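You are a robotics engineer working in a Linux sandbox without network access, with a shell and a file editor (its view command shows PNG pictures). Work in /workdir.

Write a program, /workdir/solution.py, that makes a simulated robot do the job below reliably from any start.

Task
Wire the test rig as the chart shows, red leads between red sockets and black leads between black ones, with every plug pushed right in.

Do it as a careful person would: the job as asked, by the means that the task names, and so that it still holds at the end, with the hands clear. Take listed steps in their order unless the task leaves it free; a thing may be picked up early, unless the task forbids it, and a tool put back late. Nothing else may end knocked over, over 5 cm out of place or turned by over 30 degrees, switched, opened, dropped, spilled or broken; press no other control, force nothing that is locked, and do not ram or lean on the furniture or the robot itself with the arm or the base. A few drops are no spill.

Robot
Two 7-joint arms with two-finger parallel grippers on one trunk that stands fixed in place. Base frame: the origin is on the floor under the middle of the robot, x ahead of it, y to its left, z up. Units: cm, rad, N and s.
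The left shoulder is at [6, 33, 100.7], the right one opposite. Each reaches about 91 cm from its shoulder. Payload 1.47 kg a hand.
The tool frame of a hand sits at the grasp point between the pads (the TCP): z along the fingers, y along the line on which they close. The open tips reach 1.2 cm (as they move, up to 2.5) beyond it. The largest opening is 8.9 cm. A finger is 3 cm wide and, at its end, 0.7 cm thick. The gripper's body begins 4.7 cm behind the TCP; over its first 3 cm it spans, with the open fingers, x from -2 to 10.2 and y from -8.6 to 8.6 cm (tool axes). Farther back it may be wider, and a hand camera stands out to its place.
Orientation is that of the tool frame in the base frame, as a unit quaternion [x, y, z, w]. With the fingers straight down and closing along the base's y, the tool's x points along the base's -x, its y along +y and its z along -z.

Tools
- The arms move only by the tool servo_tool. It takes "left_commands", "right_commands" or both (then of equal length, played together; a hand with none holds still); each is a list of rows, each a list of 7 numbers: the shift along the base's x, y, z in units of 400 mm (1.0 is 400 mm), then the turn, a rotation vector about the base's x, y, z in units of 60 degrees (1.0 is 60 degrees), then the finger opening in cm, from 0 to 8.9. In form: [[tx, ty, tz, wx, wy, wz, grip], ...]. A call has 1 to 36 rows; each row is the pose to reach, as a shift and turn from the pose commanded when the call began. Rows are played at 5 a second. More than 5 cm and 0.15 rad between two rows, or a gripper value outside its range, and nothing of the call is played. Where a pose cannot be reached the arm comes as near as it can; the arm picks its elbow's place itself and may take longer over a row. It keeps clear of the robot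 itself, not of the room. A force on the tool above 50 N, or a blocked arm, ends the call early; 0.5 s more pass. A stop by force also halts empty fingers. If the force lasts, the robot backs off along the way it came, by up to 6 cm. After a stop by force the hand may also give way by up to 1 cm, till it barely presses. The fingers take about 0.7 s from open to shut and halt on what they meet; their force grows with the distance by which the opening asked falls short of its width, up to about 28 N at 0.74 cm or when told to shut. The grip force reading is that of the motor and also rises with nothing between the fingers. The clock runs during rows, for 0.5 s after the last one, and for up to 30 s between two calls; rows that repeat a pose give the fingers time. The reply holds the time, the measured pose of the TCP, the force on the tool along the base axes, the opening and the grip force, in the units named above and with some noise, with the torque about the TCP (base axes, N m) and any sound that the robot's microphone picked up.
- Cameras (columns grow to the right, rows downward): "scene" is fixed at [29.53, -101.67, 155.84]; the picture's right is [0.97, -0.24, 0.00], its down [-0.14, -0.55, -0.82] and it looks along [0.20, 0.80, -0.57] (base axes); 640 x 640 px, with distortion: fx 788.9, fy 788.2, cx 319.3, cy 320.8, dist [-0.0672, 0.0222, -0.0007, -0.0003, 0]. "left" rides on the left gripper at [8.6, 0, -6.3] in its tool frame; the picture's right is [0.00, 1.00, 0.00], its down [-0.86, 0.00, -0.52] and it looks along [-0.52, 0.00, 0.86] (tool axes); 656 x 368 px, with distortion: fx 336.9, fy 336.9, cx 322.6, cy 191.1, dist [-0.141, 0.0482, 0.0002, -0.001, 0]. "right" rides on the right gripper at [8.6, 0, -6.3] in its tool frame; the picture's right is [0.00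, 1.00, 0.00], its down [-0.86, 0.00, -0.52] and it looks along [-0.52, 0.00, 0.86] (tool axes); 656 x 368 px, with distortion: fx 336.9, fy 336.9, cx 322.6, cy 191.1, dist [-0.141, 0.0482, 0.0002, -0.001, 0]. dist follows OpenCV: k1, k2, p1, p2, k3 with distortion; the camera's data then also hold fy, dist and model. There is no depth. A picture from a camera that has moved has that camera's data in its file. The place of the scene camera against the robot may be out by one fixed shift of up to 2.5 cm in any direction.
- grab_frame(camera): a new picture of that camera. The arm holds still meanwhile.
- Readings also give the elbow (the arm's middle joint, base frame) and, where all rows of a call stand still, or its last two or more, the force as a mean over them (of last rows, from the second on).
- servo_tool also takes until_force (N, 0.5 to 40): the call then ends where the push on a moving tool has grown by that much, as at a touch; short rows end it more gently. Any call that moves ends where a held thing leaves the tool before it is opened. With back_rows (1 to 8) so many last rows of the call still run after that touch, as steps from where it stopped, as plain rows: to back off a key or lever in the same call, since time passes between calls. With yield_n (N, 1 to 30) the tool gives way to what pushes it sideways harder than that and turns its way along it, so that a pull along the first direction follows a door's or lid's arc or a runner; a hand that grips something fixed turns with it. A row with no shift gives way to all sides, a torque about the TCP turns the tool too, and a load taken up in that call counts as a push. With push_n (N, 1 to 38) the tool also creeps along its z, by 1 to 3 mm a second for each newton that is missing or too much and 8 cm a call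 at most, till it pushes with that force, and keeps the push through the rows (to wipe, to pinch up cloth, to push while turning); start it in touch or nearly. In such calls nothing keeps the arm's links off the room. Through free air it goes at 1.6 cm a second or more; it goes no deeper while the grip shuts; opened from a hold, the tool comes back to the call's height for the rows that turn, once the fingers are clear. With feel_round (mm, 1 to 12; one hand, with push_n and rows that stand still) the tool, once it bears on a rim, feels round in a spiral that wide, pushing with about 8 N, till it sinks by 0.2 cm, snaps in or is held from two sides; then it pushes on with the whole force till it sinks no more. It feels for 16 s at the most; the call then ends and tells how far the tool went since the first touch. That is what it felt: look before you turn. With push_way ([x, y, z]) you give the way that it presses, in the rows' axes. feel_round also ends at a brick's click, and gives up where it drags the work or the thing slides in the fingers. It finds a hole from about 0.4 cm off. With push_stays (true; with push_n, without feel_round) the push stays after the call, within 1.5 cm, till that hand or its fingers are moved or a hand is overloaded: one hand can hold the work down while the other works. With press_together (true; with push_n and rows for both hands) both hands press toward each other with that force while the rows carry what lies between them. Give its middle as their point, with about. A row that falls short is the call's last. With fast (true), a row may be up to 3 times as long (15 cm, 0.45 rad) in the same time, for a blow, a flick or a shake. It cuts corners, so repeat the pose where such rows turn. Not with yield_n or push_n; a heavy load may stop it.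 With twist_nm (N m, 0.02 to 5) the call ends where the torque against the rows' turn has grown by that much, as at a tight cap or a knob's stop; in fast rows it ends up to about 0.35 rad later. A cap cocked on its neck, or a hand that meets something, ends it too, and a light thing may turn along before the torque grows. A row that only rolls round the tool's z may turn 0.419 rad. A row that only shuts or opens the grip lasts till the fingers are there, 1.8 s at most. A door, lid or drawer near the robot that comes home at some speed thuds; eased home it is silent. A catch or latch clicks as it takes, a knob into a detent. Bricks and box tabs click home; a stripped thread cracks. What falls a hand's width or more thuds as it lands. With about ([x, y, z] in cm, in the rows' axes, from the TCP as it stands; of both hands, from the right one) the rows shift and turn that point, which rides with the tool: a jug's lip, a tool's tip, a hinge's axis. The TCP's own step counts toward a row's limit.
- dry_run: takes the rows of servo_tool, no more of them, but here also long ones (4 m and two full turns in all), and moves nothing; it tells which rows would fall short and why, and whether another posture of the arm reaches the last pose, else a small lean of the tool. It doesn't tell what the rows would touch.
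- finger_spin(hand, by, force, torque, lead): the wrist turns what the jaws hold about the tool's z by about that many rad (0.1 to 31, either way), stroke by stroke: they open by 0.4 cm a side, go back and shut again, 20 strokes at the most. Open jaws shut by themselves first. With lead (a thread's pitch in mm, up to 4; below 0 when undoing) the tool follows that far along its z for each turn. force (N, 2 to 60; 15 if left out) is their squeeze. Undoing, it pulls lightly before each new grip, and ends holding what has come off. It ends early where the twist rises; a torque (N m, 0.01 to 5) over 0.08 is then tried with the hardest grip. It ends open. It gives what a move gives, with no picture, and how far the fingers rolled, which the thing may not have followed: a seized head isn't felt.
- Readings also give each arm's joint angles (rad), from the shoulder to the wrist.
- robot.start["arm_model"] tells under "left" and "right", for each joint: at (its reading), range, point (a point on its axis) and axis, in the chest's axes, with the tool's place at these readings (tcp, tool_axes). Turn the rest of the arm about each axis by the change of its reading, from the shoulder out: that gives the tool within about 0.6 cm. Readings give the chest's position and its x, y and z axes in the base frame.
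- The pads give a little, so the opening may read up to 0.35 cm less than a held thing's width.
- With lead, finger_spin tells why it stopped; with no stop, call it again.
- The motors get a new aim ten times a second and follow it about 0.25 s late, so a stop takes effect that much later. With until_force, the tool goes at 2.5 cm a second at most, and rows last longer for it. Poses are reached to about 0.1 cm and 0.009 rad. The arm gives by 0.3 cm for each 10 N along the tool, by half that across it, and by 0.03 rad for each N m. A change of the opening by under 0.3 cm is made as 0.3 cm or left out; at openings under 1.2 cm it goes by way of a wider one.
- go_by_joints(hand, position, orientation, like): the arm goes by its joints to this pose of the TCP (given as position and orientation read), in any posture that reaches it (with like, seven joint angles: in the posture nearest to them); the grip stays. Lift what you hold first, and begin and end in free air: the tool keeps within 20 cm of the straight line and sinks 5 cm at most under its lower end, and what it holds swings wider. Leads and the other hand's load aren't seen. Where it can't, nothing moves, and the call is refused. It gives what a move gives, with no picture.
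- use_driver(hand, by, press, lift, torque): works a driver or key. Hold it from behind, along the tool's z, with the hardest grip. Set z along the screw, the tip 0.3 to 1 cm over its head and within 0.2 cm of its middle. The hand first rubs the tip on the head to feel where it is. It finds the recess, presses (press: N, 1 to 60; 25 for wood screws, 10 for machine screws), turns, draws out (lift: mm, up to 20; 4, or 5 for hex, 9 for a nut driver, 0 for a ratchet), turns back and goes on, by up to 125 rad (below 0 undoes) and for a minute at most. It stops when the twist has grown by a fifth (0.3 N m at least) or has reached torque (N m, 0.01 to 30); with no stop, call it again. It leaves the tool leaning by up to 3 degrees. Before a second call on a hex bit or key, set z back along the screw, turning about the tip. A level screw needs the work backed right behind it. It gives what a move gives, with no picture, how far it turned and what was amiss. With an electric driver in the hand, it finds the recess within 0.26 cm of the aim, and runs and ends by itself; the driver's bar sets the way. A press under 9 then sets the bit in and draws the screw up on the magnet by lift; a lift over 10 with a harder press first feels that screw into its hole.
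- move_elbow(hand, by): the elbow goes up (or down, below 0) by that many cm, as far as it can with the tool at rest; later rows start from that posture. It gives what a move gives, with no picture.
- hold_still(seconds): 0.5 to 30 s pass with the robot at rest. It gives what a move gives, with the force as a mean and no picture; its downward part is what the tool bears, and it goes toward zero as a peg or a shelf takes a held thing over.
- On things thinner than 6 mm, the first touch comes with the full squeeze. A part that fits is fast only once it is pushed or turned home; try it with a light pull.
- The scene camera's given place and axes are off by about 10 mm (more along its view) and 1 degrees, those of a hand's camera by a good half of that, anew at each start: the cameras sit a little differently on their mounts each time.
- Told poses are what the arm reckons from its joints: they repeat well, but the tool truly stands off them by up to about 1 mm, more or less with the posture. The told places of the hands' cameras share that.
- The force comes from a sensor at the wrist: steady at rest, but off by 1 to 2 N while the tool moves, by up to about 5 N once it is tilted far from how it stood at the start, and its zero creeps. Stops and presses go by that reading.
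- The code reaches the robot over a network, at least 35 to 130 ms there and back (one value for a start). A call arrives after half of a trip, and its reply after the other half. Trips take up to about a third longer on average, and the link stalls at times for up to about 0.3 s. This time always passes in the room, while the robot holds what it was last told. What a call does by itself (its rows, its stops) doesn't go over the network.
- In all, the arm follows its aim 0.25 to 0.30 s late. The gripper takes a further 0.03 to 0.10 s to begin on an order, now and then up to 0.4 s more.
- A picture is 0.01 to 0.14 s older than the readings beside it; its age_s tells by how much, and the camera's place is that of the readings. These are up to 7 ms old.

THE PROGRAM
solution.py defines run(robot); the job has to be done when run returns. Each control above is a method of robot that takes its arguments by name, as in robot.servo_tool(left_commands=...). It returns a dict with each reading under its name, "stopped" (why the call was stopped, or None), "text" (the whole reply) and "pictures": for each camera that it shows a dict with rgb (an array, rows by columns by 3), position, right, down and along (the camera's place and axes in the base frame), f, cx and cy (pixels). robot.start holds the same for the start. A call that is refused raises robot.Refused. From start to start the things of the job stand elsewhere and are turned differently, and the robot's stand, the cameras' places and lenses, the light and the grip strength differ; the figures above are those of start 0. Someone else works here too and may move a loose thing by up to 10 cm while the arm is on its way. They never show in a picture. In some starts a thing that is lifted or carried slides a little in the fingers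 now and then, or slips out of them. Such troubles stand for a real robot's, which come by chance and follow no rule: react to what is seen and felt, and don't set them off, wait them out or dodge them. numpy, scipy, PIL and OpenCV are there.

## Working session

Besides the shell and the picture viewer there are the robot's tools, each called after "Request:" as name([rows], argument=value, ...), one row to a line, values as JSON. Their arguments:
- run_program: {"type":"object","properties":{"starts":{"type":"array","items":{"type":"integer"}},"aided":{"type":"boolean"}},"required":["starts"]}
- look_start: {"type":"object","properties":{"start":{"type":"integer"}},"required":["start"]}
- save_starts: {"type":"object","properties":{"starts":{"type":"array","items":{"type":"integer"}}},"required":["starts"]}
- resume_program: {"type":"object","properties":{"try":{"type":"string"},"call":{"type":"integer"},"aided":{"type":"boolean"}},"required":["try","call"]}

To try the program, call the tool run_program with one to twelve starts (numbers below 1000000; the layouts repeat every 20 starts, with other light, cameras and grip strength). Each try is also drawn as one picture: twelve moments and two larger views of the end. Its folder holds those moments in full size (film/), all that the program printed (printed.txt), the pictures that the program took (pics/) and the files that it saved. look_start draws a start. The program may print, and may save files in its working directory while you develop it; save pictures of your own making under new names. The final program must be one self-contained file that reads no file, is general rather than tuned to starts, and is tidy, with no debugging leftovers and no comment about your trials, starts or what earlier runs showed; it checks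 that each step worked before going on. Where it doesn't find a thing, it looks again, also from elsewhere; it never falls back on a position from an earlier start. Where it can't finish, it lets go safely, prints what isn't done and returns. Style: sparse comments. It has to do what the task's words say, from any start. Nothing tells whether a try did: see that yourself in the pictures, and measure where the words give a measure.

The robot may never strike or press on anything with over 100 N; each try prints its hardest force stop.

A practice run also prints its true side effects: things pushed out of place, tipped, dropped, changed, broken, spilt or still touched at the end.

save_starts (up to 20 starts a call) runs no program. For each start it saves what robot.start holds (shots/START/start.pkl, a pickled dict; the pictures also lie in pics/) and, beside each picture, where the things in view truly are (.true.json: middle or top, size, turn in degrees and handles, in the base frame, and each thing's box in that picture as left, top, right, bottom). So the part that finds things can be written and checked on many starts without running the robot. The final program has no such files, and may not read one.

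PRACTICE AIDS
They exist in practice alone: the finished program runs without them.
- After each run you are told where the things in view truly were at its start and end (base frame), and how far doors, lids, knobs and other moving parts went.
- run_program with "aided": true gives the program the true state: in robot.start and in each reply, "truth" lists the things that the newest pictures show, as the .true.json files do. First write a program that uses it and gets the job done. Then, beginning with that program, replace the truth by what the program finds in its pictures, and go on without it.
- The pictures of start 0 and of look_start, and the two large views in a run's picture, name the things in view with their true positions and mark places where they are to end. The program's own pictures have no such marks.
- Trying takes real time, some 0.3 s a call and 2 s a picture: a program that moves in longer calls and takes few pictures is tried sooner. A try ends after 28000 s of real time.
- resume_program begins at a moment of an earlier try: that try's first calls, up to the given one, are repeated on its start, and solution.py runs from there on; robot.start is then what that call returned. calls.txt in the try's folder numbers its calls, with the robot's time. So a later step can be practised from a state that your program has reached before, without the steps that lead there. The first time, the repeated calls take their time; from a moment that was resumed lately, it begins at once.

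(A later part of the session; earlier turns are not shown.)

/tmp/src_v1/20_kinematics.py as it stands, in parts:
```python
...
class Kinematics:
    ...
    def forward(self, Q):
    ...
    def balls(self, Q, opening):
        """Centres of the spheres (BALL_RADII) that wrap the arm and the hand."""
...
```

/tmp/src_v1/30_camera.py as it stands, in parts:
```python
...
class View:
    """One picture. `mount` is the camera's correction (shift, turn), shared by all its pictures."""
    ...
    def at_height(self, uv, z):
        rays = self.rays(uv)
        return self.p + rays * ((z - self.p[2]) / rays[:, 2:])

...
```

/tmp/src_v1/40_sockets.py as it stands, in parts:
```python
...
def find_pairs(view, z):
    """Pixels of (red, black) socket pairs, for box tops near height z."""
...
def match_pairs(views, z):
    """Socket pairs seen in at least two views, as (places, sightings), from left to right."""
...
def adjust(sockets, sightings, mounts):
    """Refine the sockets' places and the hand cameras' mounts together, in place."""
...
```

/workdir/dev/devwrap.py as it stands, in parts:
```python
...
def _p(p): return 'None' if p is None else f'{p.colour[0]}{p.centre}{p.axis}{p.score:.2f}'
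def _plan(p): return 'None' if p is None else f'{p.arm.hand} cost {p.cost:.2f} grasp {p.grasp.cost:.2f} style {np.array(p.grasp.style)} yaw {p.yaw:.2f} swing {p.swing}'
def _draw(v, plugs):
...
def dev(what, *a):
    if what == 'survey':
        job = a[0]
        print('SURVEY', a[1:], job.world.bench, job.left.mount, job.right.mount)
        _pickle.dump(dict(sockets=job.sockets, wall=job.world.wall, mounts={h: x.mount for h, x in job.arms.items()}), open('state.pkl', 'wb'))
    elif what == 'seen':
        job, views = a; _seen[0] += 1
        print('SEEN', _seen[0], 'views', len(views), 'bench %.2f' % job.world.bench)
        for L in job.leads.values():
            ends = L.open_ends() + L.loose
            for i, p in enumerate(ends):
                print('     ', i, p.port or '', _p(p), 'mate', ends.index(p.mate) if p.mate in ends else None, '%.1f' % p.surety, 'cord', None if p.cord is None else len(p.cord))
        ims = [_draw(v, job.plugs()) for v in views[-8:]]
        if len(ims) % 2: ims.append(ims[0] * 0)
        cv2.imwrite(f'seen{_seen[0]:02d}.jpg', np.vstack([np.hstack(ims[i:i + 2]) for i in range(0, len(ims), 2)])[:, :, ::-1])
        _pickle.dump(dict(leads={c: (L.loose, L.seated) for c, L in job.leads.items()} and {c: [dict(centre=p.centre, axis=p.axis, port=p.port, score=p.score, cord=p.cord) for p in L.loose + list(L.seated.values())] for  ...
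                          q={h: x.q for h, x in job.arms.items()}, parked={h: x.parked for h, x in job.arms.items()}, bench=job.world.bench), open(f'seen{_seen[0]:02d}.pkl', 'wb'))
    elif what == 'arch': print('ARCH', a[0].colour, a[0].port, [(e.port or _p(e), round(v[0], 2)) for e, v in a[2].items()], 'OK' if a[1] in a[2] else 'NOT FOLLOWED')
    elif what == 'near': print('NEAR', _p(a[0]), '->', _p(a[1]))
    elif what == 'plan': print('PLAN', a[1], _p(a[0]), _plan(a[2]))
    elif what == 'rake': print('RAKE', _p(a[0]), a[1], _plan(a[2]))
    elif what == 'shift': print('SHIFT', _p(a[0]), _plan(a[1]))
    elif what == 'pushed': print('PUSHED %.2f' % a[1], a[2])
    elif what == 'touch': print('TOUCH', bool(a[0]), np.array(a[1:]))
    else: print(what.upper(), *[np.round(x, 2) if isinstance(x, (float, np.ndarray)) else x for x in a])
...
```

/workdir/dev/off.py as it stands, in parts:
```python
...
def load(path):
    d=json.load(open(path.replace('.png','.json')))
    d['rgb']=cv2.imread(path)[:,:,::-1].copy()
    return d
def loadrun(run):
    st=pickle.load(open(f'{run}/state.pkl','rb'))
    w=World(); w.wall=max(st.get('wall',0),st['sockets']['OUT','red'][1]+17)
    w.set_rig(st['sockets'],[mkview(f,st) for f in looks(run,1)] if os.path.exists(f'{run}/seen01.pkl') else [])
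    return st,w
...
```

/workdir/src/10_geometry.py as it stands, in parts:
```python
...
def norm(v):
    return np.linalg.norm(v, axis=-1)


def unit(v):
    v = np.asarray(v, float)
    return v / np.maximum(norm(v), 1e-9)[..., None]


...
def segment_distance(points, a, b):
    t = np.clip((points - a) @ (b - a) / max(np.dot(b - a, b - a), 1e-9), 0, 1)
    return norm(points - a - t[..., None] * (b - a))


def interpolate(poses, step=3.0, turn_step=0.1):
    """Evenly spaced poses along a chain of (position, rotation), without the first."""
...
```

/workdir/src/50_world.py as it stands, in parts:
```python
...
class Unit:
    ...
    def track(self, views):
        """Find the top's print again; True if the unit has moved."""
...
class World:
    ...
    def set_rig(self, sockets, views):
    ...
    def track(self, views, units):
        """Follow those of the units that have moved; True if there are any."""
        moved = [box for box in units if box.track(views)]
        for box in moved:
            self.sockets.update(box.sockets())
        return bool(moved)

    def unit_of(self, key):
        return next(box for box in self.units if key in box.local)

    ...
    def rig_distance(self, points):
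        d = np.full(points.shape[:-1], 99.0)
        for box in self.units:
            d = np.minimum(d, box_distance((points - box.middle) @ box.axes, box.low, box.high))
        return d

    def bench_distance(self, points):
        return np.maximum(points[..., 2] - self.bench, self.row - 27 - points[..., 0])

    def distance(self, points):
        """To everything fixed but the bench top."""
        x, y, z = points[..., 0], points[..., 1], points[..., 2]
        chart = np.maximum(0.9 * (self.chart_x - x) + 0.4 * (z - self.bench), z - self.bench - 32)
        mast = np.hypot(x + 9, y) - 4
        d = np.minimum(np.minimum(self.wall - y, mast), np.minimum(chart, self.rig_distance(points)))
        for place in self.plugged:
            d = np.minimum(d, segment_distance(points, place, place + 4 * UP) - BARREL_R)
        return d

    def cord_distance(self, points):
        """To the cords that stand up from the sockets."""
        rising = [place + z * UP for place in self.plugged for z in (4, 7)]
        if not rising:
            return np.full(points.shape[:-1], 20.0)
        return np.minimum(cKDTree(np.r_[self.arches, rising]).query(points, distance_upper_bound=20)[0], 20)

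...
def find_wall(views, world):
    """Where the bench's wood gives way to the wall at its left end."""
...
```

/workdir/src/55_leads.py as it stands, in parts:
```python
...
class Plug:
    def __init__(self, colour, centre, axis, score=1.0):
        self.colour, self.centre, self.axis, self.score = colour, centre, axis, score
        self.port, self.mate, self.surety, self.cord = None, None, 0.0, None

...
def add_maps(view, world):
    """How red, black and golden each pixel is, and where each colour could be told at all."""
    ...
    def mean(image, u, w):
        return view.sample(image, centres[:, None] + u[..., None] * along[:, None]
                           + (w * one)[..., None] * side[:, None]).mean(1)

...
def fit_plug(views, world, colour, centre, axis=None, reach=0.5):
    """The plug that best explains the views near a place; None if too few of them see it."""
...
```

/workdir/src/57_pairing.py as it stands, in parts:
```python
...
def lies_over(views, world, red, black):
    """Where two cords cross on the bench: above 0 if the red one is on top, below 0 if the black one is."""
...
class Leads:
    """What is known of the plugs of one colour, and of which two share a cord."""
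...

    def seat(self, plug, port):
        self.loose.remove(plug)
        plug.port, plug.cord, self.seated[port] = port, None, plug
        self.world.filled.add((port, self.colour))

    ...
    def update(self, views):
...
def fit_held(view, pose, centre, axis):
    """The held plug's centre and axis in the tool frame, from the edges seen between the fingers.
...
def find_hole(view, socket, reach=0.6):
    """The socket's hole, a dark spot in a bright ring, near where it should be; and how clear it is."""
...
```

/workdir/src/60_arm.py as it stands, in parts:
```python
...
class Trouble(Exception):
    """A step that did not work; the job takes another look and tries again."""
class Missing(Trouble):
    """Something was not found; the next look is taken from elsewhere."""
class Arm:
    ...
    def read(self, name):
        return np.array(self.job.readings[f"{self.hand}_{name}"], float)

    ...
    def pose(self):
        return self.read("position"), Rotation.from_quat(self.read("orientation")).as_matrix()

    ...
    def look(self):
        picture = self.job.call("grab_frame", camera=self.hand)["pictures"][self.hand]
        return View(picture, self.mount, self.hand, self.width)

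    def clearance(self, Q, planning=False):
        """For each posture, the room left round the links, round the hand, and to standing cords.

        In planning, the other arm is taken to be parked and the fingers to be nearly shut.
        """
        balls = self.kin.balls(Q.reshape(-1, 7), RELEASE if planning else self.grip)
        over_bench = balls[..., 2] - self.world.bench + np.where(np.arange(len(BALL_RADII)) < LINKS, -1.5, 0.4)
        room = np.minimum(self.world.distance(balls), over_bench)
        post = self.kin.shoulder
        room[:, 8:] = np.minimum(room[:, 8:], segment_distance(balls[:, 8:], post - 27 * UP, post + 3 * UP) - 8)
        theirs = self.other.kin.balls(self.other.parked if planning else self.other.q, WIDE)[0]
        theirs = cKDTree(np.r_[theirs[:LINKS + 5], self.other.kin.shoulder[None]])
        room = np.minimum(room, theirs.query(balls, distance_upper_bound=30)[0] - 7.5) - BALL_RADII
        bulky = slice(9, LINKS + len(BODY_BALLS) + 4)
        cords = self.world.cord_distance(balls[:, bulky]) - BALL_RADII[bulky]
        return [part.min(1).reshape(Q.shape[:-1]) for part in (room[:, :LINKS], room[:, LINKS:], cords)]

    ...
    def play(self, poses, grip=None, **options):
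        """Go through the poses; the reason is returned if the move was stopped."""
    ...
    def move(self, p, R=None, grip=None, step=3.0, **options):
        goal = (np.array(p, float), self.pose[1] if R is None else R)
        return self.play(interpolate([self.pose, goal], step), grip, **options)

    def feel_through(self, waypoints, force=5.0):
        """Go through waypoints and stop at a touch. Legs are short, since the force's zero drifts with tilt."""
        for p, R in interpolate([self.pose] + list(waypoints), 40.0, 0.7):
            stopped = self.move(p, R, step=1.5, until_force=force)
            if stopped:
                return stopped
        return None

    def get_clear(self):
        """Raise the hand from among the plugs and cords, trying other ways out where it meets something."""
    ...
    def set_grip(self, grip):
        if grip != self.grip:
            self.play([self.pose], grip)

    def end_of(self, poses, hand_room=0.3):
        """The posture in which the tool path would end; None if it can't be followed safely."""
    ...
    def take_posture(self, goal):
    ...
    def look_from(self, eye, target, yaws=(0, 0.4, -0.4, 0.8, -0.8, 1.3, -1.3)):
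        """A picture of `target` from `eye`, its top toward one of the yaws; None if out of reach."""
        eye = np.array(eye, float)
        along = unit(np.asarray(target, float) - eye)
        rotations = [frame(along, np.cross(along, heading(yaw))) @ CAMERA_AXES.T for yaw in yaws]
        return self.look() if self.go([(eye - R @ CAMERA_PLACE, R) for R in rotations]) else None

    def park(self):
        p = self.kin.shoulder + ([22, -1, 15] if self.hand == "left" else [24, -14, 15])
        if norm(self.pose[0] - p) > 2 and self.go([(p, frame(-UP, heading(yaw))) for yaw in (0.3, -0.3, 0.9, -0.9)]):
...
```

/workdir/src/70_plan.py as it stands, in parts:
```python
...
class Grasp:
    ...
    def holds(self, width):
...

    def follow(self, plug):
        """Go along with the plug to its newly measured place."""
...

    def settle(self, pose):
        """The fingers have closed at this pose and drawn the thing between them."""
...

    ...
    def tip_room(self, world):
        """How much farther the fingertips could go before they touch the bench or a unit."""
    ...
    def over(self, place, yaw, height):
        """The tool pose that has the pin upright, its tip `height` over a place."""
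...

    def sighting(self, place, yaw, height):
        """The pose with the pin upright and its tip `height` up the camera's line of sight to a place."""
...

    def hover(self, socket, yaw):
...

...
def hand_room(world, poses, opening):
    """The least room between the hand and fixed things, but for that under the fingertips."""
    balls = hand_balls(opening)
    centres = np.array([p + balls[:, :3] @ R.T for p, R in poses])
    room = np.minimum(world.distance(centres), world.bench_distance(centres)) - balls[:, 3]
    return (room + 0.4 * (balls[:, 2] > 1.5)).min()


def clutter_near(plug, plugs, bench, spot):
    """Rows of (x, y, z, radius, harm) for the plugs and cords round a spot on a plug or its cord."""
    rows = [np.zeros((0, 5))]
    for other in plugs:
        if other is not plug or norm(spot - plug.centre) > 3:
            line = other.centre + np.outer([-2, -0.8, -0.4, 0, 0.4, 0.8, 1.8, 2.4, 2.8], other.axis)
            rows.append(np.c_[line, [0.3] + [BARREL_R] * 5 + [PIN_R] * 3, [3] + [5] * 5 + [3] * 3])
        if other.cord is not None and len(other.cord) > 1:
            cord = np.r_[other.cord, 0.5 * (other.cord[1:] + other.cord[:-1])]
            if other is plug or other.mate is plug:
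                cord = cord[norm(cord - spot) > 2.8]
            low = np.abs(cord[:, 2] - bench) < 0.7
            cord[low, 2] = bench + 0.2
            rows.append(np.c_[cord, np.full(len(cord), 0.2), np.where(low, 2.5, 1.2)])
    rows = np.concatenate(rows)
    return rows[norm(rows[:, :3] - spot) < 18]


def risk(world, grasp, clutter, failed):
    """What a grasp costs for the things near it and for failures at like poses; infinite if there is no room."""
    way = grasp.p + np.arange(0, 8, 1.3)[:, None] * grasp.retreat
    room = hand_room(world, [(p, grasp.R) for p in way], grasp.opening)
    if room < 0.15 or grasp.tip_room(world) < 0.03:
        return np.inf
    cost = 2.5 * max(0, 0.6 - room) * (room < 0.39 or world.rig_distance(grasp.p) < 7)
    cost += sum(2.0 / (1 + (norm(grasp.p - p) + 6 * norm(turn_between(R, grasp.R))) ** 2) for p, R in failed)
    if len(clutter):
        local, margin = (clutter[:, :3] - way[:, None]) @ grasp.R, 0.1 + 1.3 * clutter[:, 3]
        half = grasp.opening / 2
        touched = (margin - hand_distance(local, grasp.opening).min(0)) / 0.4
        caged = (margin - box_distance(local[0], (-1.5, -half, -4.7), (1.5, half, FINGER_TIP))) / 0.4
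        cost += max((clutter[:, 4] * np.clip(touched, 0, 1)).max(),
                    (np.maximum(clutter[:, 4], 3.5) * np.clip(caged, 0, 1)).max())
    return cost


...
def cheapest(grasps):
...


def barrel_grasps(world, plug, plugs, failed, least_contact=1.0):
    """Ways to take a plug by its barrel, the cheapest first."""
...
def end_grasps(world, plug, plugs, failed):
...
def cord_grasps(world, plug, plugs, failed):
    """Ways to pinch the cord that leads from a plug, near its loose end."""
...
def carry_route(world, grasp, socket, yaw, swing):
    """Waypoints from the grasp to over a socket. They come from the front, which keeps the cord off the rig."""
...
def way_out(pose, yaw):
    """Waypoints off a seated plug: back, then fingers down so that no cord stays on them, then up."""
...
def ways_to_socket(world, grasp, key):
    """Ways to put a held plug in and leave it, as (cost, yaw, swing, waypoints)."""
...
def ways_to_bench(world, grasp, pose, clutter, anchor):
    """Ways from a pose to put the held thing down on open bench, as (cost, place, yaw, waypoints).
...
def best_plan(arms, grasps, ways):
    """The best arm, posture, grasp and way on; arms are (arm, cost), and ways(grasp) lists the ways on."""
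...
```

```bash
cd /workdir
python3 - <<'E'
p='/workdir/src/50_world.py'; s=open(p).read()
a=s.index("    def distance(self, points):"); b=s.index("    def cord_distance")
s=s[:a]+'''    def upright_distance(self, points):
        """To the wall, the chart, the robot's mast and the seated plugs."""
        x, y, z = points[..., 0], points[..., 1], points[..., 2]
        chart = np.maximum(0.9 * (self.chart_x - x) + 0.4 * (z - self.bench), z - self.bench - 32)
        d = np.minimum(np.minimum(self.wall - y, np.hypot(x + 9, y) - 4), chart)
        for place in self.plugged:
            d = np.minimum(d, segment_distance(points, place, place + 4 * UP) - BARREL_R)
        return d

'''+s[b:]
open(p,'w').write(s)
p='/workdir/src/60_arm.py'; s=open(p).read()
s=s.replace('''        over_bench = balls[..., 2] - self.world.bench + np.where(np.arange(len(BALL_RADII)) < LINKS, -1.5, 0.4)
        room = np.minimum(self.world.distance(balls), over_bench)
''','''        over_bench = self.world.bench_distance(balls) + np.where(np.arange(len(BALL_RADII)) < LINKS, -1.5, 0.4)
        room = np.min([self.world.upright_distance(balls), self.world.rig_distance(balls), over_bench], 0)
''')
open(p,'w').write(s)
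p='/workdir/src/70_plan.py'; s=open(p).read()
s=s.replace('''    room = np.minimum(world.distance(centres), world.bench_distance(centres)) - balls[:, 3]
    return (room + 0.4 * (balls[:, 2] > 1.5)).min()
''','''    surfaces = np.minimum(world.rig_distance(centres), world.bench_distance(centres)) + 0.6 * (balls[:, 2] > 1.5)
    return (np.minimum(surfaces, world.upright_distance(centres)) - balls[:, 3]).min()
''')
s=s.replace("cost = 2.5 * max(0, 0.6 - room) * (room < 0.39 or world.rig_distance(grasp.p) < 7)","cost = 2.5 * max(0, 0.6 - room)")
open(p,'w').write(s)
E
cat > src/80_job.py <<'E'
# ---------------------------------------------------------------- the job

MAX_SETBACKS = 12


class Job:
    def __init__(self, robot):
        self.robot, self.readings, self.heard_snap = robot, dict(robot.start), False
        self.world = World()
        self.arms = {hand: Arm(self, hand) for hand in HANDS}
        self.left, self.right = self.arms["left"], self.arms["right"]
        self.left.other, self.right.other = self.right, self.left
        # Until the wall has been seen, only the room that the left arm already takes is known to be free.
        self.world.wall = float(max((self.left.kin.balls(self.left.q, WIDE)[0, :, 1] + BALL_RADII).max(), 47.0))
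        self.leads = {colour: Leads(colour, self.world) for colour in COLOURS}
        self.setbacks = {task: 0 for task in itertools.product(CHART[::-1], COLOURS)}
        self.busy, self.task, self.focus = self.left, next(iter(self.setbacks)), 0.0
        self.failed, self.searches, self.shifts = [], 0, 0

    def call(self, name, **arguments):
        reply = getattr(self.robot, name)(**arguments)
        self.readings.update(reply)
        self.heard_snap |= any(line.startswith("heard") and "snap" in line for line in reply["text"].splitlines())
        return reply

    def use(self, arm):
        arm.other.park()
        self.busy = arm
        return arm

    def arm_choices(self):
        return sorted(((arm, 0.4 * (arm is not self.busy) + arm.mishaps) for arm in self.arms.values()),
                      key=lambda choice: choice[1])

    def plugs(self):
        return [plug for leads in self.leads.values() for plug in leads.loose + list(leads.seated.values())]

    def middle(self, link):
        return np.mean([self.world.sockets[key][1] for key in itertools.product(link, COLOURS)])

    # ------------------------------------------------------------ looking

    def look_round(self, y, variant=0, arm=None):
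        """Four pictures of the sockets and the bench before them, round one place along the row."""
        world = self.world
        dx, dy = ((0, 0), (4, -11), (-4, 11), (-9, 0), (9, 0), (0, -24), (0, 24))[variant % 7]
        y = min(y + dy, world.wall - 27)
        if arm is None:
            arm = self.busy if abs(y - self.busy.kin.shoulder[1]) < 42 else self.busy.other
        self.use(arm).set_grip(WIDE)
        side = 1 if arm.pose[0][1] > y else -1
        views = [arm.look_from([world.row + dx - back, y + side * aside, world.bench + 37],
                               [world.row + dx - aim, y + side * aside * 0.7, world.bench])
                 for back, aim, aside in ((20, 10, 9), (4, 11, 9), (4, 11, -9), (20, 12, -9))]
        return [view for view in views if view is not None]

    def find_sockets(self):
        """Find the sockets and calibrate both hand cameras on them; returns the pictures taken."""
        world, top = self.world, self.world.bench + 6.7
        views = [View(self.robot.start["pictures"][hand], arm.mount, hand, arm.grip) for hand, arm in self.arms.items()]
        first = [view.at_height(pixels, top)[0, 0] for view in views for pixels in find_pairs(view, top)]
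        if first:
            world.row = float(np.median(first))
        for arm in self.arms.values():
            arm.move(np.r_[arm.pose[0][:2], max(arm.pose[0][2], top + 26)], grip=WIDE)
        for variant in range(6):
            views += self.look_round(-16, variant, self.right) + self.look_round(22, variant, self.left)
            pairs = match_pairs(views, top)
            if len(pairs) == len(PORTS):
                break
            world.row = float(np.median([places[0, 0] for places, _ in pairs])) if pairs else 45.0 + 7 * variant
            views = views[-8:] if len(pairs) > len(PORTS) else views
        else:
            raise Trouble(f"{len(pairs)} socket pairs were found instead of {len(PORTS)}.")
        sockets, sightings = {}, []
        for port, (places, seen) in zip(PORTS, pairs):
            for k, colour in enumerate(COLOURS):
                sockets[port, colour] = places[k]
                sightings += [(view, (port, colour), pixels[k]) for view, pixels in seen]
        adjust(sockets, sightings, {hand: arm.mount for hand, arm in self.arms.items()})
        for view in views:
            view.place(view.mount)
        world.set_rig(sockets, views)
        return views

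    def survey(self):
        world, views = self.world, self.find_sockets()
        amplifier = world.units[0]
        world.wall = max(world.wall, amplifier.middle[1] + amplifier.high[1])
        wall = find_wall(views, world)
        if wall is None:
            view = self.left.look_from([world.row - 14, world.wall - 18, world.bench + 37],
                                       [world.row - 14, world.wall - 5, world.bench])
            wall = view and find_wall([view], world)
        if wall is not None:
            world.wall = wall - 0.5
        dev("survey", self, wall)
        self.take_in(views)

    def take_in(self, views):
        if len(views) < 2:
            return
        self.world.track(views, self.world.units)
        for view in views:
            add_maps(view, self.world)
        for leads in self.leads.values():
            leads.update(views)
        cords = [plug.cord for plug in self.plugs() if plug.port and plug.cord is not None]
        self.world.arches = np.concatenate([np.zeros((0, 3))] + cords)
        for red, black in itertools.product(*(self.leads[colour].free_leads() for colour in COLOURS)):
            if red[0].cord is not None and black[0].cord is not None:
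                votes = lies_over(views, self.world, red[0].cord, black[0].cord)
                if votes:
                    top, bottom = (red, black) if votes > 0 else (black, red)
                    for plug in top + bottom:
                        plug.under = (plug.under - set(bottom)) | (set(top) if plug in bottom else set())
        dev("seen", self, views)

    # ------------------------------------------------------------ handling a plug

    def look_closer(self, arm, plug, grasp):
        """Check from close by that the plug is still there, and refine its place."""
        views = [arm.look()]
        if arm.move(grasp.p + 3.5 * grasp.retreat, grasp.R, until_force=4):
            raise Trouble("something is in the way over a plug")
        views.append(arm.look())
        for view in views:
            add_maps(view, self.world)
        near = fit_plug(views, self.world, plug.colour, plug.centre, plug.axis, 0.4)
        dev("near", plug, near)
        if near is None and grasp.kind == "ends":
            return
        if near is None or near.score < 0.5 or norm(near.centre - plug.centre) > 1.3 or near.axis @ plug.axis < 0.93:
            raise Trouble("a plug is no longer where it was seen")
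        ray = unit(near.centre - views[1].p)
        centre, axis = near.centre + 0.6 * ray * ((plug.centre - near.centre) @ ray), unit(near.axis + 0.5 * plug.axis)
        lowest = self.world.bench + BARREL_R
        if abs(centre[2] - lowest + 0.1) < 0.32 and abs(axis[2]) < 0.1 and ray[2] < -0.5:
            centre, axis = centre + ray * (lowest - centre[2]) / ray[2], unit(axis * [1, 1, 0])
        plug.centre, plug.axis = centre, axis
        grasp.follow(plug)

    def close_on(self, arm, grasp):
        room = 0.0 if grasp.kind == "ends" else grasp.tip_room(self.world)
        feel = room < 0.7 and grasp.retreat[2] > 0.8
        way = interpolate([arm.pose, (grasp.p + 2.2 * grasp.retreat, grasp.R), (grasp.p + 0.9 * grasp.retreat, grasp.R)])
        way += interpolate([way[-1], (grasp.p - (room + 0.35) * feel * grasp.retreat, grasp.R)], 0.25)
        touched = arm.play(way, until_force=3)
        short = (arm.pose[0] - grasp.p) @ grasp.retreat
        dev("touch", touched, short, room, feel)
        if touched and short > grasp.slack:
            raise Trouble("the fingers met something on their way to a plug")
        if touched or feel:
            arm.move(arm.pose[0] + (0.08 if touched else 0.2) * grasp.retreat)
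        arm.set_grip(0)
        if not grasp.holds(arm.width):
            raise Trouble(f"the fingers closed to {arm.width:.1f} cm, which is not the width of the {grasp.kind}")
        grasp.settle(arm.pose)

    def take(self, plug, plan):
        arm, grasp = self.use(plan.arm), plan.grasp
        arm.set_grip(grasp.opening)
        if not arm.take_posture(plan.posture):
            arm.mishaps += 1
            self.failed.append((grasp.p, grasp.R))
            raise Trouble("the arm found no way to a plug")
        try:
            if grasp.kind != "cord":
                self.look_closer(arm, plug, grasp)
            self.close_on(arm, grasp)
        except Trouble:
            self.failed.append((grasp.p, grasp.R))
            self.let_go(arm, grasp)
            raise

    def let_go(self, arm, grasp):
        arm.set_grip(grasp.opening)
        p, R = arm.pose
        if p[2] < self.world.bench + 12:
            arm.move(p + 5 * unit(UP - 2 * R[:, 2]), until_force=5)

    def lay_down(self, arm, grasp, plug):
        """Put what the hand holds down on open bench."""
        if arm.width > 0.1:
            spot = grasp.p + grasp.R @ grasp.centre if grasp.kind == "cord" else plug.centre
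            others = [other for other in self.plugs() if other is not plug]
            clutter = clutter_near(None, others, self.world.bench, np.r_[self.world.row - 14, spot[1:]], plug.mate)
            anchor = next((end for end in (plug, plug.mate) if end is not None and end.port), None)
            for _, place, yaw, route in ways_to_bench(self.world, grasp, arm.pose, clutter, anchor)[:80]:
                if arm.end_of(interpolate([arm.pose] + route), 0.1) is not None:
                    dev("lay", place, yaw)
                    arm.feel_through(route, 6)
                    break
            p, R = arm.pose
            drop = self.world.bench + PIN_R - (p + R @ grasp.centre)[2]
            way = interpolate([(p, R), (p + drop * UP, R)], 0.4)
            while len(way) > 1 and arm.end_of(way, -1) is None:
                way.pop()
            arm.play(way, until_force=3)
            if grasp.kind != "cord":
                plug.centre, plug.axis = arm.pose[0] + arm.pose[1] @ grasp.centre, arm.pose[1] @ grasp.axis
        self.let_go(arm, grasp)

    def line_up(self, arm, grasp, key, yaw):
        """Measure the held plug and the hole in one picture; returns the hole's place."""
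        for _ in range(4):
            if not grasp.holds(arm.width):
                raise Trouble("a plug slipped out of the fingers")
            view, before, socket = arm.look(), grasp.tip, self.world.sockets[key]
            centre, axis, clear = fit_held(view, arm.pose, grasp.centre, grasp.axis)
            tilt = np.arccos(min(1.0, axis @ grasp.axis))
            hole, plain = find_hole(view, socket)
            dev("held", centre - grasp.centre, axis, tilt, clear, hole - socket, plain)
            if clear.sum() < 1.4:
                raise Trouble("the plug in the fingers can't be made out")
            grasp.centre, grasp.axis = centre, axis
            moved = plain < 0.65 and self.world.track([view], [self.world.unit_of(key)])
            if norm(grasp.tip - before) < 0.25 and tilt < 0.1 and not moved:
                return hole if plain > 0.65 else socket
            if arm.feel_through([grasp.hover(self.world.sockets[key], yaw)]):
                raise Trouble("the hand met something over a socket")
        raise Trouble("the plug does not stay still in the fingers")

    def push_home(self, arm, grasp, hole, yaw):
        """Lower the pin into the hole and push; True once it has snapped in."""
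        # Coming down the line of sight makes up for the one thing that the picture can't tell.
        way = interpolate([arm.pose, grasp.sighting(hole, yaw, 2.0), grasp.sighting(hole, yaw, 0.7)], 1.0)
        way += interpolate([way[-1], grasp.sighting(hole, yaw, 0.05), grasp.over(hole, yaw, -PIN_L - 0.4)], 0.2)
        self.heard_snap = False
        arm.play(way, until_force=4)
        dev("first", arm.pose[0] - grasp.over(hole, yaw, 0)[0])
        for force in (25, 25, 32):
            level = grasp.over(hole, yaw, 0)[0][2]
            if arm.pose[0][2] > level + 0.6:
                return False
            arm.play([arm.pose] * 8, push_n=force, push_way=(-UP).tolist(), feel_round=4,
                     about=(arm.pose[1] @ grasp.tip + PIN_L / 2 * UP).tolist())
            depth = level - arm.pose[0][2]
            dev("pushed", arm, depth, self.heard_snap)
            if depth < 0.7 or self.heard_snap:
                return depth > 0.7
            if force < 32:
                arm.set_grip(RELEASE)
                arm.move(arm.pose[0] + 0.4 * UP)
                arm.set_grip(0)
                grasp.centre = grasp.centre - 0.4 * UP @ arm.pose[1]
        return False

    def insert(self, arm, grasp, key, yaw):
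        for _ in range(3):
            if self.push_home(arm, grasp, self.line_up(arm, grasp, key, yaw), yaw):
                return
            arm.move(arm.pose[0] + 2.5 * UP, step=0.5, until_force=14)
            if arm.feel_through([grasp.hover(self.world.sockets[key], yaw)]):
                break
        raise Trouble("a plug did not go home")

    def plug_in(self, plug, port, plan):
        arm, grasp, key = plan.arm, plan.grasp, (port, plug.colour)
        dev("plan", plug, port, plan)
        self.take(plug, plan)
        try:
            stopped = arm.feel_through(carry_route(self.world, grasp, self.world.sockets[key], plan.yaw, plan.swing))
            if stopped:
                arm.mishaps += 0.5
                raise Trouble(f"a plug could not be carried to its socket ({stopped})")
            self.insert(arm, grasp, key, plan.yaw)
        except Trouble:
            self.failed.append((grasp.p, grasp.R))
            self.lay_down(arm, grasp, plug)
            raise
        self.leads[plug.colour].seat(plug, port)
        arm.set_grip(RELEASE)
        arm.feel_through(way_out(arm.pose, plan.yaw), 4)
        self.failed, self.searches, self.shifts = [], 0, 0
        self.left.mishaps = self.right.mishaps = 0

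    # ------------------------------------------------------------ the order of work

    def grasps_of(self, plug, least_contact=1.0):
        return barrel_grasps(self.world, plug, self.plugs(), self.failed, least_contact)

    def plan_insertion(self, plug, port):
        return best_plan(self.arm_choices(), self.grasps_of(plug)[:5],
                         lambda grasp: ways_to_socket(self.world, grasp, (port, plug.colour)))

    def plan_shift(self, plug):
        """How to draw a plug into the open by any hold; of a seated plug, its lead's loose end."""
        near = (self.world, plug, self.plugs(), self.failed)
        grasps = cord_grasps(*near)[:4]
        if not plug.port:
            grasps += self.grasps_of(plug, 0.6)[:2] + end_grasps(*near)[:6]
        return best_plan(self.arm_choices(), cheapest(grasps),
                         lambda grasp: [(0, 0, 0, [(grasp.p + 2 * grasp.retreat, grasp.R),
                                                   (grasp.p + 3 * grasp.retreat + 5 * UP, grasp.R)])])

    def shift(self, plug, plan):
        dev("shift", plug, plan)
        self.shifts += 1
        self.take(plug, plan)
        self.lay_down(plan.arm, plan.grasp, plug)

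    def advance(self, choices):
        """Take the best of (cost, link, plug, port): put the plug in, or first move it to where it can be taken."""
        best, shift_plans = (np.inf,), {}
        for cost, link, plug, port in sorted(choices, key=lambda choice: choice[0]):
            if best[0] < cost + 1.5:
                break
            plan = self.plan_insertion(plug, port)
            if plan is not None and cost + plan.cost < best[0]:
                best = (cost + plan.cost, link, plug, port, plan)
            cost += 1.8 + 1.5 * self.shifts
            if best[0] > cost + 1 and plug not in shift_plans:
                plan = shift_plans[plug] = self.plan_shift(plug)
                if plan is not None and cost + plan.cost < best[0]:
                    best = (cost + plan.cost, link, plug, None, plan)
        if len(best) == 1:
            raise Missing("no way was found to take a plug")
        _, link, plug, port, plan = best
        self.task, self.focus = (link, plug.colour), 0.5 * (plug.centre[1] + self.middle(link))
        if port is None:
            self.focus = plug.centre[1] - 4
            self.setbacks[self.task] += 0.5
            self.shift(plug, plan)
        else:
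            self.plug_in(plug, port, plan)

    def finish_lead(self, link, end):
        self.task, self.focus = (link, end.colour), self.middle(link) + 4
        if end.mate is not None and (end.surety > 0.7 or self.searches > 2):
            self.advance([(0, link, end.mate, PARTNER[end.port])])
            return
        plan = self.plan_shift(end) if self.searches % 3 == 2 else None
        if plan is not None:
            self.shift(end, plan)
        raise Missing(f"the other end of a {end.colour} lead was not found")

    def beginnings(self, leads):
        """Ways to begin a lead of one colour, as (cost, link, plug, port)."""
        world = self.world
        links = [link for link in CHART if not any(port in leads.seated for port in link)]
        groups = leads.free_leads()

        def misfit(link, group):
            return (np.mean([plug.centre[1] for plug in group]) - self.middle(link) - 10) ** 2 + 1e4 * (len(group) == 1)

        count = min(len(links), len(groups))
        matches = min((list(zip(some, others)) for some in itertools.combinations(links, count)
                       for others in itertools.permutations(groups, count)),
                      key=lambda match: sum(misfit(*pair) for pair in match))
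        for link, group in matches:
            setbacks = self.setbacks[link, leads.colour]
            gaps = [float(world.rig_distance(plug.centre)) for plug in group]
            covered = any(top.port is None for plug in group for top in plug.under)
            # From right to left, the finished leads hang clear of the plugs that are still to be taken.
            cost = (2.5 * CHART[::-1].index(link) + 4 * covered + 0.08 * min(*gaps, 15)
                    + 0.3 * setbacks + 4 * (len(group) == 1))
            for plug, gap in zip(group, gaps) if setbacks < MAX_SETBACKS else ():
                later = 0.5 * (gap > min(gaps))
                if plug.mate is not None:
                    # The cord will draw the second plug toward the rig.
                    drawn = Plug(plug.colour, plug.mate.centre + 2.5 * AHEAD, plug.mate.axis)
                    later += min([3.2] + [grasp.cost for grasp in barrel_grasps(world, drawn, [], [])])
                yield cost + later, link, plug, link[1]
                yield cost + later + 1.2, link, plug, link[0]

    def undone(self):
        return [(link, colour) for link, colour in self.setbacks
                if not all(port in self.leads[colour].seated for port in link)]

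    def to_do(self):
        return [task for task in self.undone() if self.setbacks[task] < MAX_SETBACKS]

    def step(self):
        for link, colour in self.to_do():
            for port in link:
                if port in self.leads[colour].seated:
                    return self.finish_lead(link, self.leads[colour].seated[port])
        self.task = self.to_do()[0]
        self.focus = self.middle(self.task[0]) + 6
        choices = [choice for leads in self.leads.values() for choice in self.beginnings(leads)]
        if not choices:
            raise Missing("no free lead was found")
        return self.advance(choices)

    def work(self):
        self.survey()
        while self.to_do():
            variant = 0
            try:
                self.step()
            except Trouble as trouble:
                print(f"{'-'.join(self.task[0])}, {self.task[1]}: {trouble}")
                self.setbacks[self.task] += 1
                if isinstance(trouble, Missing):
                    self.searches += 1
                    variant = self.searches - 1
            self.busy.get_clear()
            self.take_in(self.look_round(self.focus, variant))
            if not self.to_do():
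                for link in CHART[::2]:
                    self.take_in(self.look_round(self.middle(link)))


def run(robot):
    job = Job(robot)
    try:
        job.work()
    except Trouble as trouble:
        print(trouble)
    for arm in job.arms.values():
        arm.park()
    for link, colour in job.undone():
        print(f"Not done: the {colour} lead from {link[0]} to {link[1]}.")
E
python3 - <<'E'
p='/workdir/src/70_plan.py'; s=open(p).read()
s=s.replace('''def clutter_near(plug, plugs, bench, spot):
    """Rows of (x, y, z, radius, harm) for the plugs and cords round a spot on a plug or its cord."""''','''def clutter_near(plug, plugs, bench, spot, reach=18):
    """Rows of (x, y, z, radius, harm) for the plugs and cords round a spot on a plug or its cord."""''')
s=s.replace("return rows[norm(rows[:, :3] - spot) < 18]","return rows[norm(rows[:, :3] - spot) < reach]")
open(p,'w').write(s)
p='/workdir/src/80_job.py'; s=open(p).read()
s=s.replace('''            spot = grasp.p + grasp.R @ grasp.centre if grasp.kind == "cord" else plug.centre
            others = [other for other in self.plugs() if other is not plug]
            clutter = clutter_near(None, others, self.world.bench, np.r_[self.world.row - 14, spot[1:]], plug.mate)
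''','''            others = [other for other in self.plugs() if other not in (plug, plug.mate)]
            clutter = clutter_near(plug, others, self.world.bench, arm.pose[0], 35)
            if plug.mate is not None:
                clutter = np.r_[clutter[:, :3], [plug.mate.centre, plug.mate.tip, plug.mate.tail]]
''')
open(p,'w').write(s)
p='/workdir/src/55_leads.py'; s=open(p).read()
s=s.replace("self.port, self.mate, self.surety, self.cord = None, None, 0.0, None","self.port, self.mate, self.surety, self.cord, self.under = None, None, 0.0, None, set()")
open(p,'w').write(s)
p='/workdir/src/57_pairing.py'; s=open(p).read()
s=s.replace('''    def seat(self, plug, port):
        self.loose.remove(plug)
        plug.port, plug.cord, self.seated[port] = port, None, plug
''','''    def free_leads(self):
        """The plugs of each lead that has no end in a socket."""
        groups = []
        for plug in self.loose:
            if plug.mate is None:
                groups.append([plug])
            elif plug.mate.port is None and [plug.mate, plug] not in groups:
                groups.append([plug, plug.mate])
        return groups

    def seat(self, plug, port):
        self.loose.remove(plug)
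        plug.port, plug.cord, self.seated[port] = port, None, plug
''')
open(p,'w').write(s)

p='/workdir/dev/devwrap.py'; s=open(p).read()
s=s.replace("style {np.array(p.grasp.style)}","{p.grasp.kind} retreat {p.grasp.retreat} axis {p.grasp.axis} centre {p.grasp.centre} open {p.grasp.opening}")
s=s.replace("dict(sockets=job.sockets,","dict(sockets=dict(job.world.sockets),")
s=s.replace("'cord', None if p.cord is None else len(p.cord))","'cord', None if p.cord is None else len(p.cord), 'gap %.1f' % job.world.rig_distance(p.centre), 'UNDER' if any(t.port is None for t in p.under) else '')")
s=s.replace("    elif what == 'rake': print('RAKE', _p(a[0]), a[1], _plan(a[2]))\n","    elif what == 'track':\n        if a[1] > a[2] + 0.08: print('TRACK', list(a[0].local)[0][0], '%.2f %.2f' % a[1:3], a[3], '%.3f' % a[4], 'MOVED' if a[1] >= max(0.42, a[2] + 0.25) else '')\n")
s=s.replace("dict(centre=p.centre, axis=p.axis, port=p.port, score=p.score, cord=p.cord)","dict(centre=p.centre, axis=p.axis, port=p.port, score=p.score, cord=p.cord, id=id(p), mate=id(p.mate))")
s=s.replace("bench=job.world.bench), open","bench=job.world.bench, sockets=dict(job.world.sockets)), open")
open(p,'w').write(s)
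E
sh dev/build.sh; python3 -m pyflakes solution.py 2>/dev/null | head
```

```text
built
```

```bash
cd /workdir
cat >> dev/off.py <<'E'
class _Fake:
    class Refused(Exception): pass
    def __init__(s,S): s.start=pickle.load(open(f'/workdir/shots/{S%20}/start.pkl','rb'))
def setq(job,h,q):
    a=job.arms[h]; p,R=(x[0] for x in a.kin.forward(q)[:2])
    job.readings.update({f'{h}_joint angles':q,f'{h}_position':p,f'{h}_orientation':Rotation.from_matrix(R).as_quat()})
def offjob(run,n):
    """A job in the state of SEEN n of a run."""
    S=int(run.split('start')[-1]); job=Job(_Fake(S)); st,w=loadrun(run)
    job.world.__dict__.update(w.__dict__); w=job.world
    d=pickle.load(open(f'{run}/seen{n:02d}.pkl','rb'))
    if 'sockets' in d:
        w.wall=st['wall']
        for b in w.units:
            pl=np.array([d['sockets'][k] for k in b.local]); side=pl[0]-pl[-1]; b.put(pl.mean(0),np.arctan2(-side[0],side[1])); w.sockets.update(b.sockets())
    for h in HANDS: setq(job,h,d['q'][h]); job.arms[h].parked=d['parked'][h]; job.arms[h].mount[:]=st['mounts'][h]
    for c,L in d['leads'].items():
        by={}
        for e in L:
            p=Plug(c,e['centre'],e['axis'],e['score']); job.leads[c].loose.append(p); by[e.get('id')]=p
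            if e['port']: job.leads[c].seat(p,e['port'])
            p.cord=e['cord']
        for e in L:
            if 'id' in e: by[e['id']].mate=by.get(e['mate']); by[e['id']].surety=3
    w.arches=np.concatenate([np.zeros((0,3))]+[p.cord for p in job.plugs() if p.port and p.cord is not None])
    return job,st
def pp(p): return 'None' if p is None else f'{p.colour[0]}{p.centre}{p.axis}{p.score:.2f}'
def pg(g): return f'{g.kind} {g.cost:.2f} retreat {g.retreat} axis {g.axis} centre {g.centre} open {g.opening} trail {g.trail:.0f}'
def pplan(p): return 'None' if p is None else f'{p.arm.hand} cost {p.cost:.2f} {pg(p.grasp)} yaw {p.yaw:.2f} swing {p.swing}'
E
cat > /tmp/t1.py <<'E'
exec(open('/workdir/dev/off.py').read())
job,st=offjob('runs/008_start2',4)
for p in job.plugs(): print(p.port,pp(p),'%.1f'%job.world.rig_distance(p.centre))
p=min(job.leads['red'].loose,key=lambda p:job.world.rig_distance(p.centre))
p.mate=job.leads['red'].seated['WOOFER']; p.mate.mate=p
near=(job.world,p,job.plugs(),[])
t=time.time()
for f in (barrel_grasps,end_grasps,cord_grasps):
    o=f(*near); print(f.__name__,len(o),time.time()-t)
    for g in o[:4]: print('  ',pg(g),g.p,g.R[:,0])
print(pplan(job.plan_shift(p)),time.time()-t)
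E
python3 /tmp/t1.py
```

```text
None r[44.82 33.36 74.71][ 0.18  0.98 -0.02]0.96 19.5
None r[48.95 32.62 74.68][ 0.18  0.98 -0.02]0.95 15.4
None r[61.01  5.43 74.77][-0.1   0.99 -0.01]0.93 1.2
None r[ 43.22 -18.83  74.79][ 0.26  0.96 -0.03]0.90 19.8
None r[ 47.8  -20.73  74.77][0.3  0.95 0.04]0.89 15.0
WOOFER r[ 66.99 -15.73  83.23][-0. -0. -1.]0.87 1.3
None b[49.49  3.1  74.63][-0.02  1.    0.02]0.95 12.5
None b[45.32  3.18 74.62][-0.01  1.   -0.01]0.92 16.7
None b[53.94 36.63 74.57][0.21 0.98 0.03]0.89 10.5
None b[58.04 35.75 74.56][0.21 0.98 0.  ]0.88 6.4
None b[ 53.41 -17.55  74.64][-0.18  0.98 -0.02]0.84 9.8
barrel_grasps 0 0.30547308921813965
end_grasps 6 0.3895893096923828
   ends 1.43 retreat [-0.24 -0.02  0.97] axis [-0.  1.  0.] centre [-0.9   0.    2.82] open 4.2 trail 0 [59.47  5.29 77.3 ] [-0.97 -0.1  -0.24]
   ends 1.43 retreat [-0.24 -0.02  0.97] axis [ 0. -1.  0.] centre [ 0.9  -0.    2.82] open 4.2 trail 0 [59.47  5.29 77.3 ] [0.97 0.1  0.24]
   ends 1.53 retreat [-0.35 -0.03  0.94] axis [0. 1. 0.] centre [-0.9  -0.    2.82] open 4.2 trail 0 [59.18  5.26 77.09] [-0.93 -0.1  -0.35]
   ends 1.53 retreat [-0.35 -0.03  0.94] axis [-0. -1.  0.] centre [0.9  0.   2.82] open 4.2 trail 0 [59.18  5.26 77.09] [0.93 0.1  0.35]
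cord_grasps 6 0.5955955982208252
   cord 4.63 retreat [-0.59  0.53  0.61] axis [-1.  0. -0.] centre [-0.5   0.    1.52] open 3.0 trail 22 [ 57.46 -16.4   78.29] [ 0.45 -0.41  0.79]
   cord 4.75 retreat [-0.85  0.08  0.53] axis [-1.  0. -0.] centre [-0.5  -0.    1.52] open 3.0 trail 22 [ 57.07 -17.08  78.17] [ 0.45 -0.41  0.79]
   cord 4.77 retreat [-0.73  0.08  0.67] axis [-1. -0. -0.] centre [-0.5   0.    1.52] open 3.0 trail 23 [ 58.4  -17.21  79.52] [ 0.67 -0.07  0.74]
   cord 4.77 retreat [-0.73  0.08  0.67] axis [ 1.  0. -0.] centre [-0.5  -0.    1.52] open 3.0 trail 23 [ 57.73 -17.14  78.78] [-0.67  0.07 -0.74]
left cost 1.48 ends 1.43 retreat [-0.24 -0.02  0.97] axis [-0.  1.  0.] centre [-0.9   0.    2.82] open 4.2 trail 0 yaw 0.00 swing 0 1.244142770767212
```

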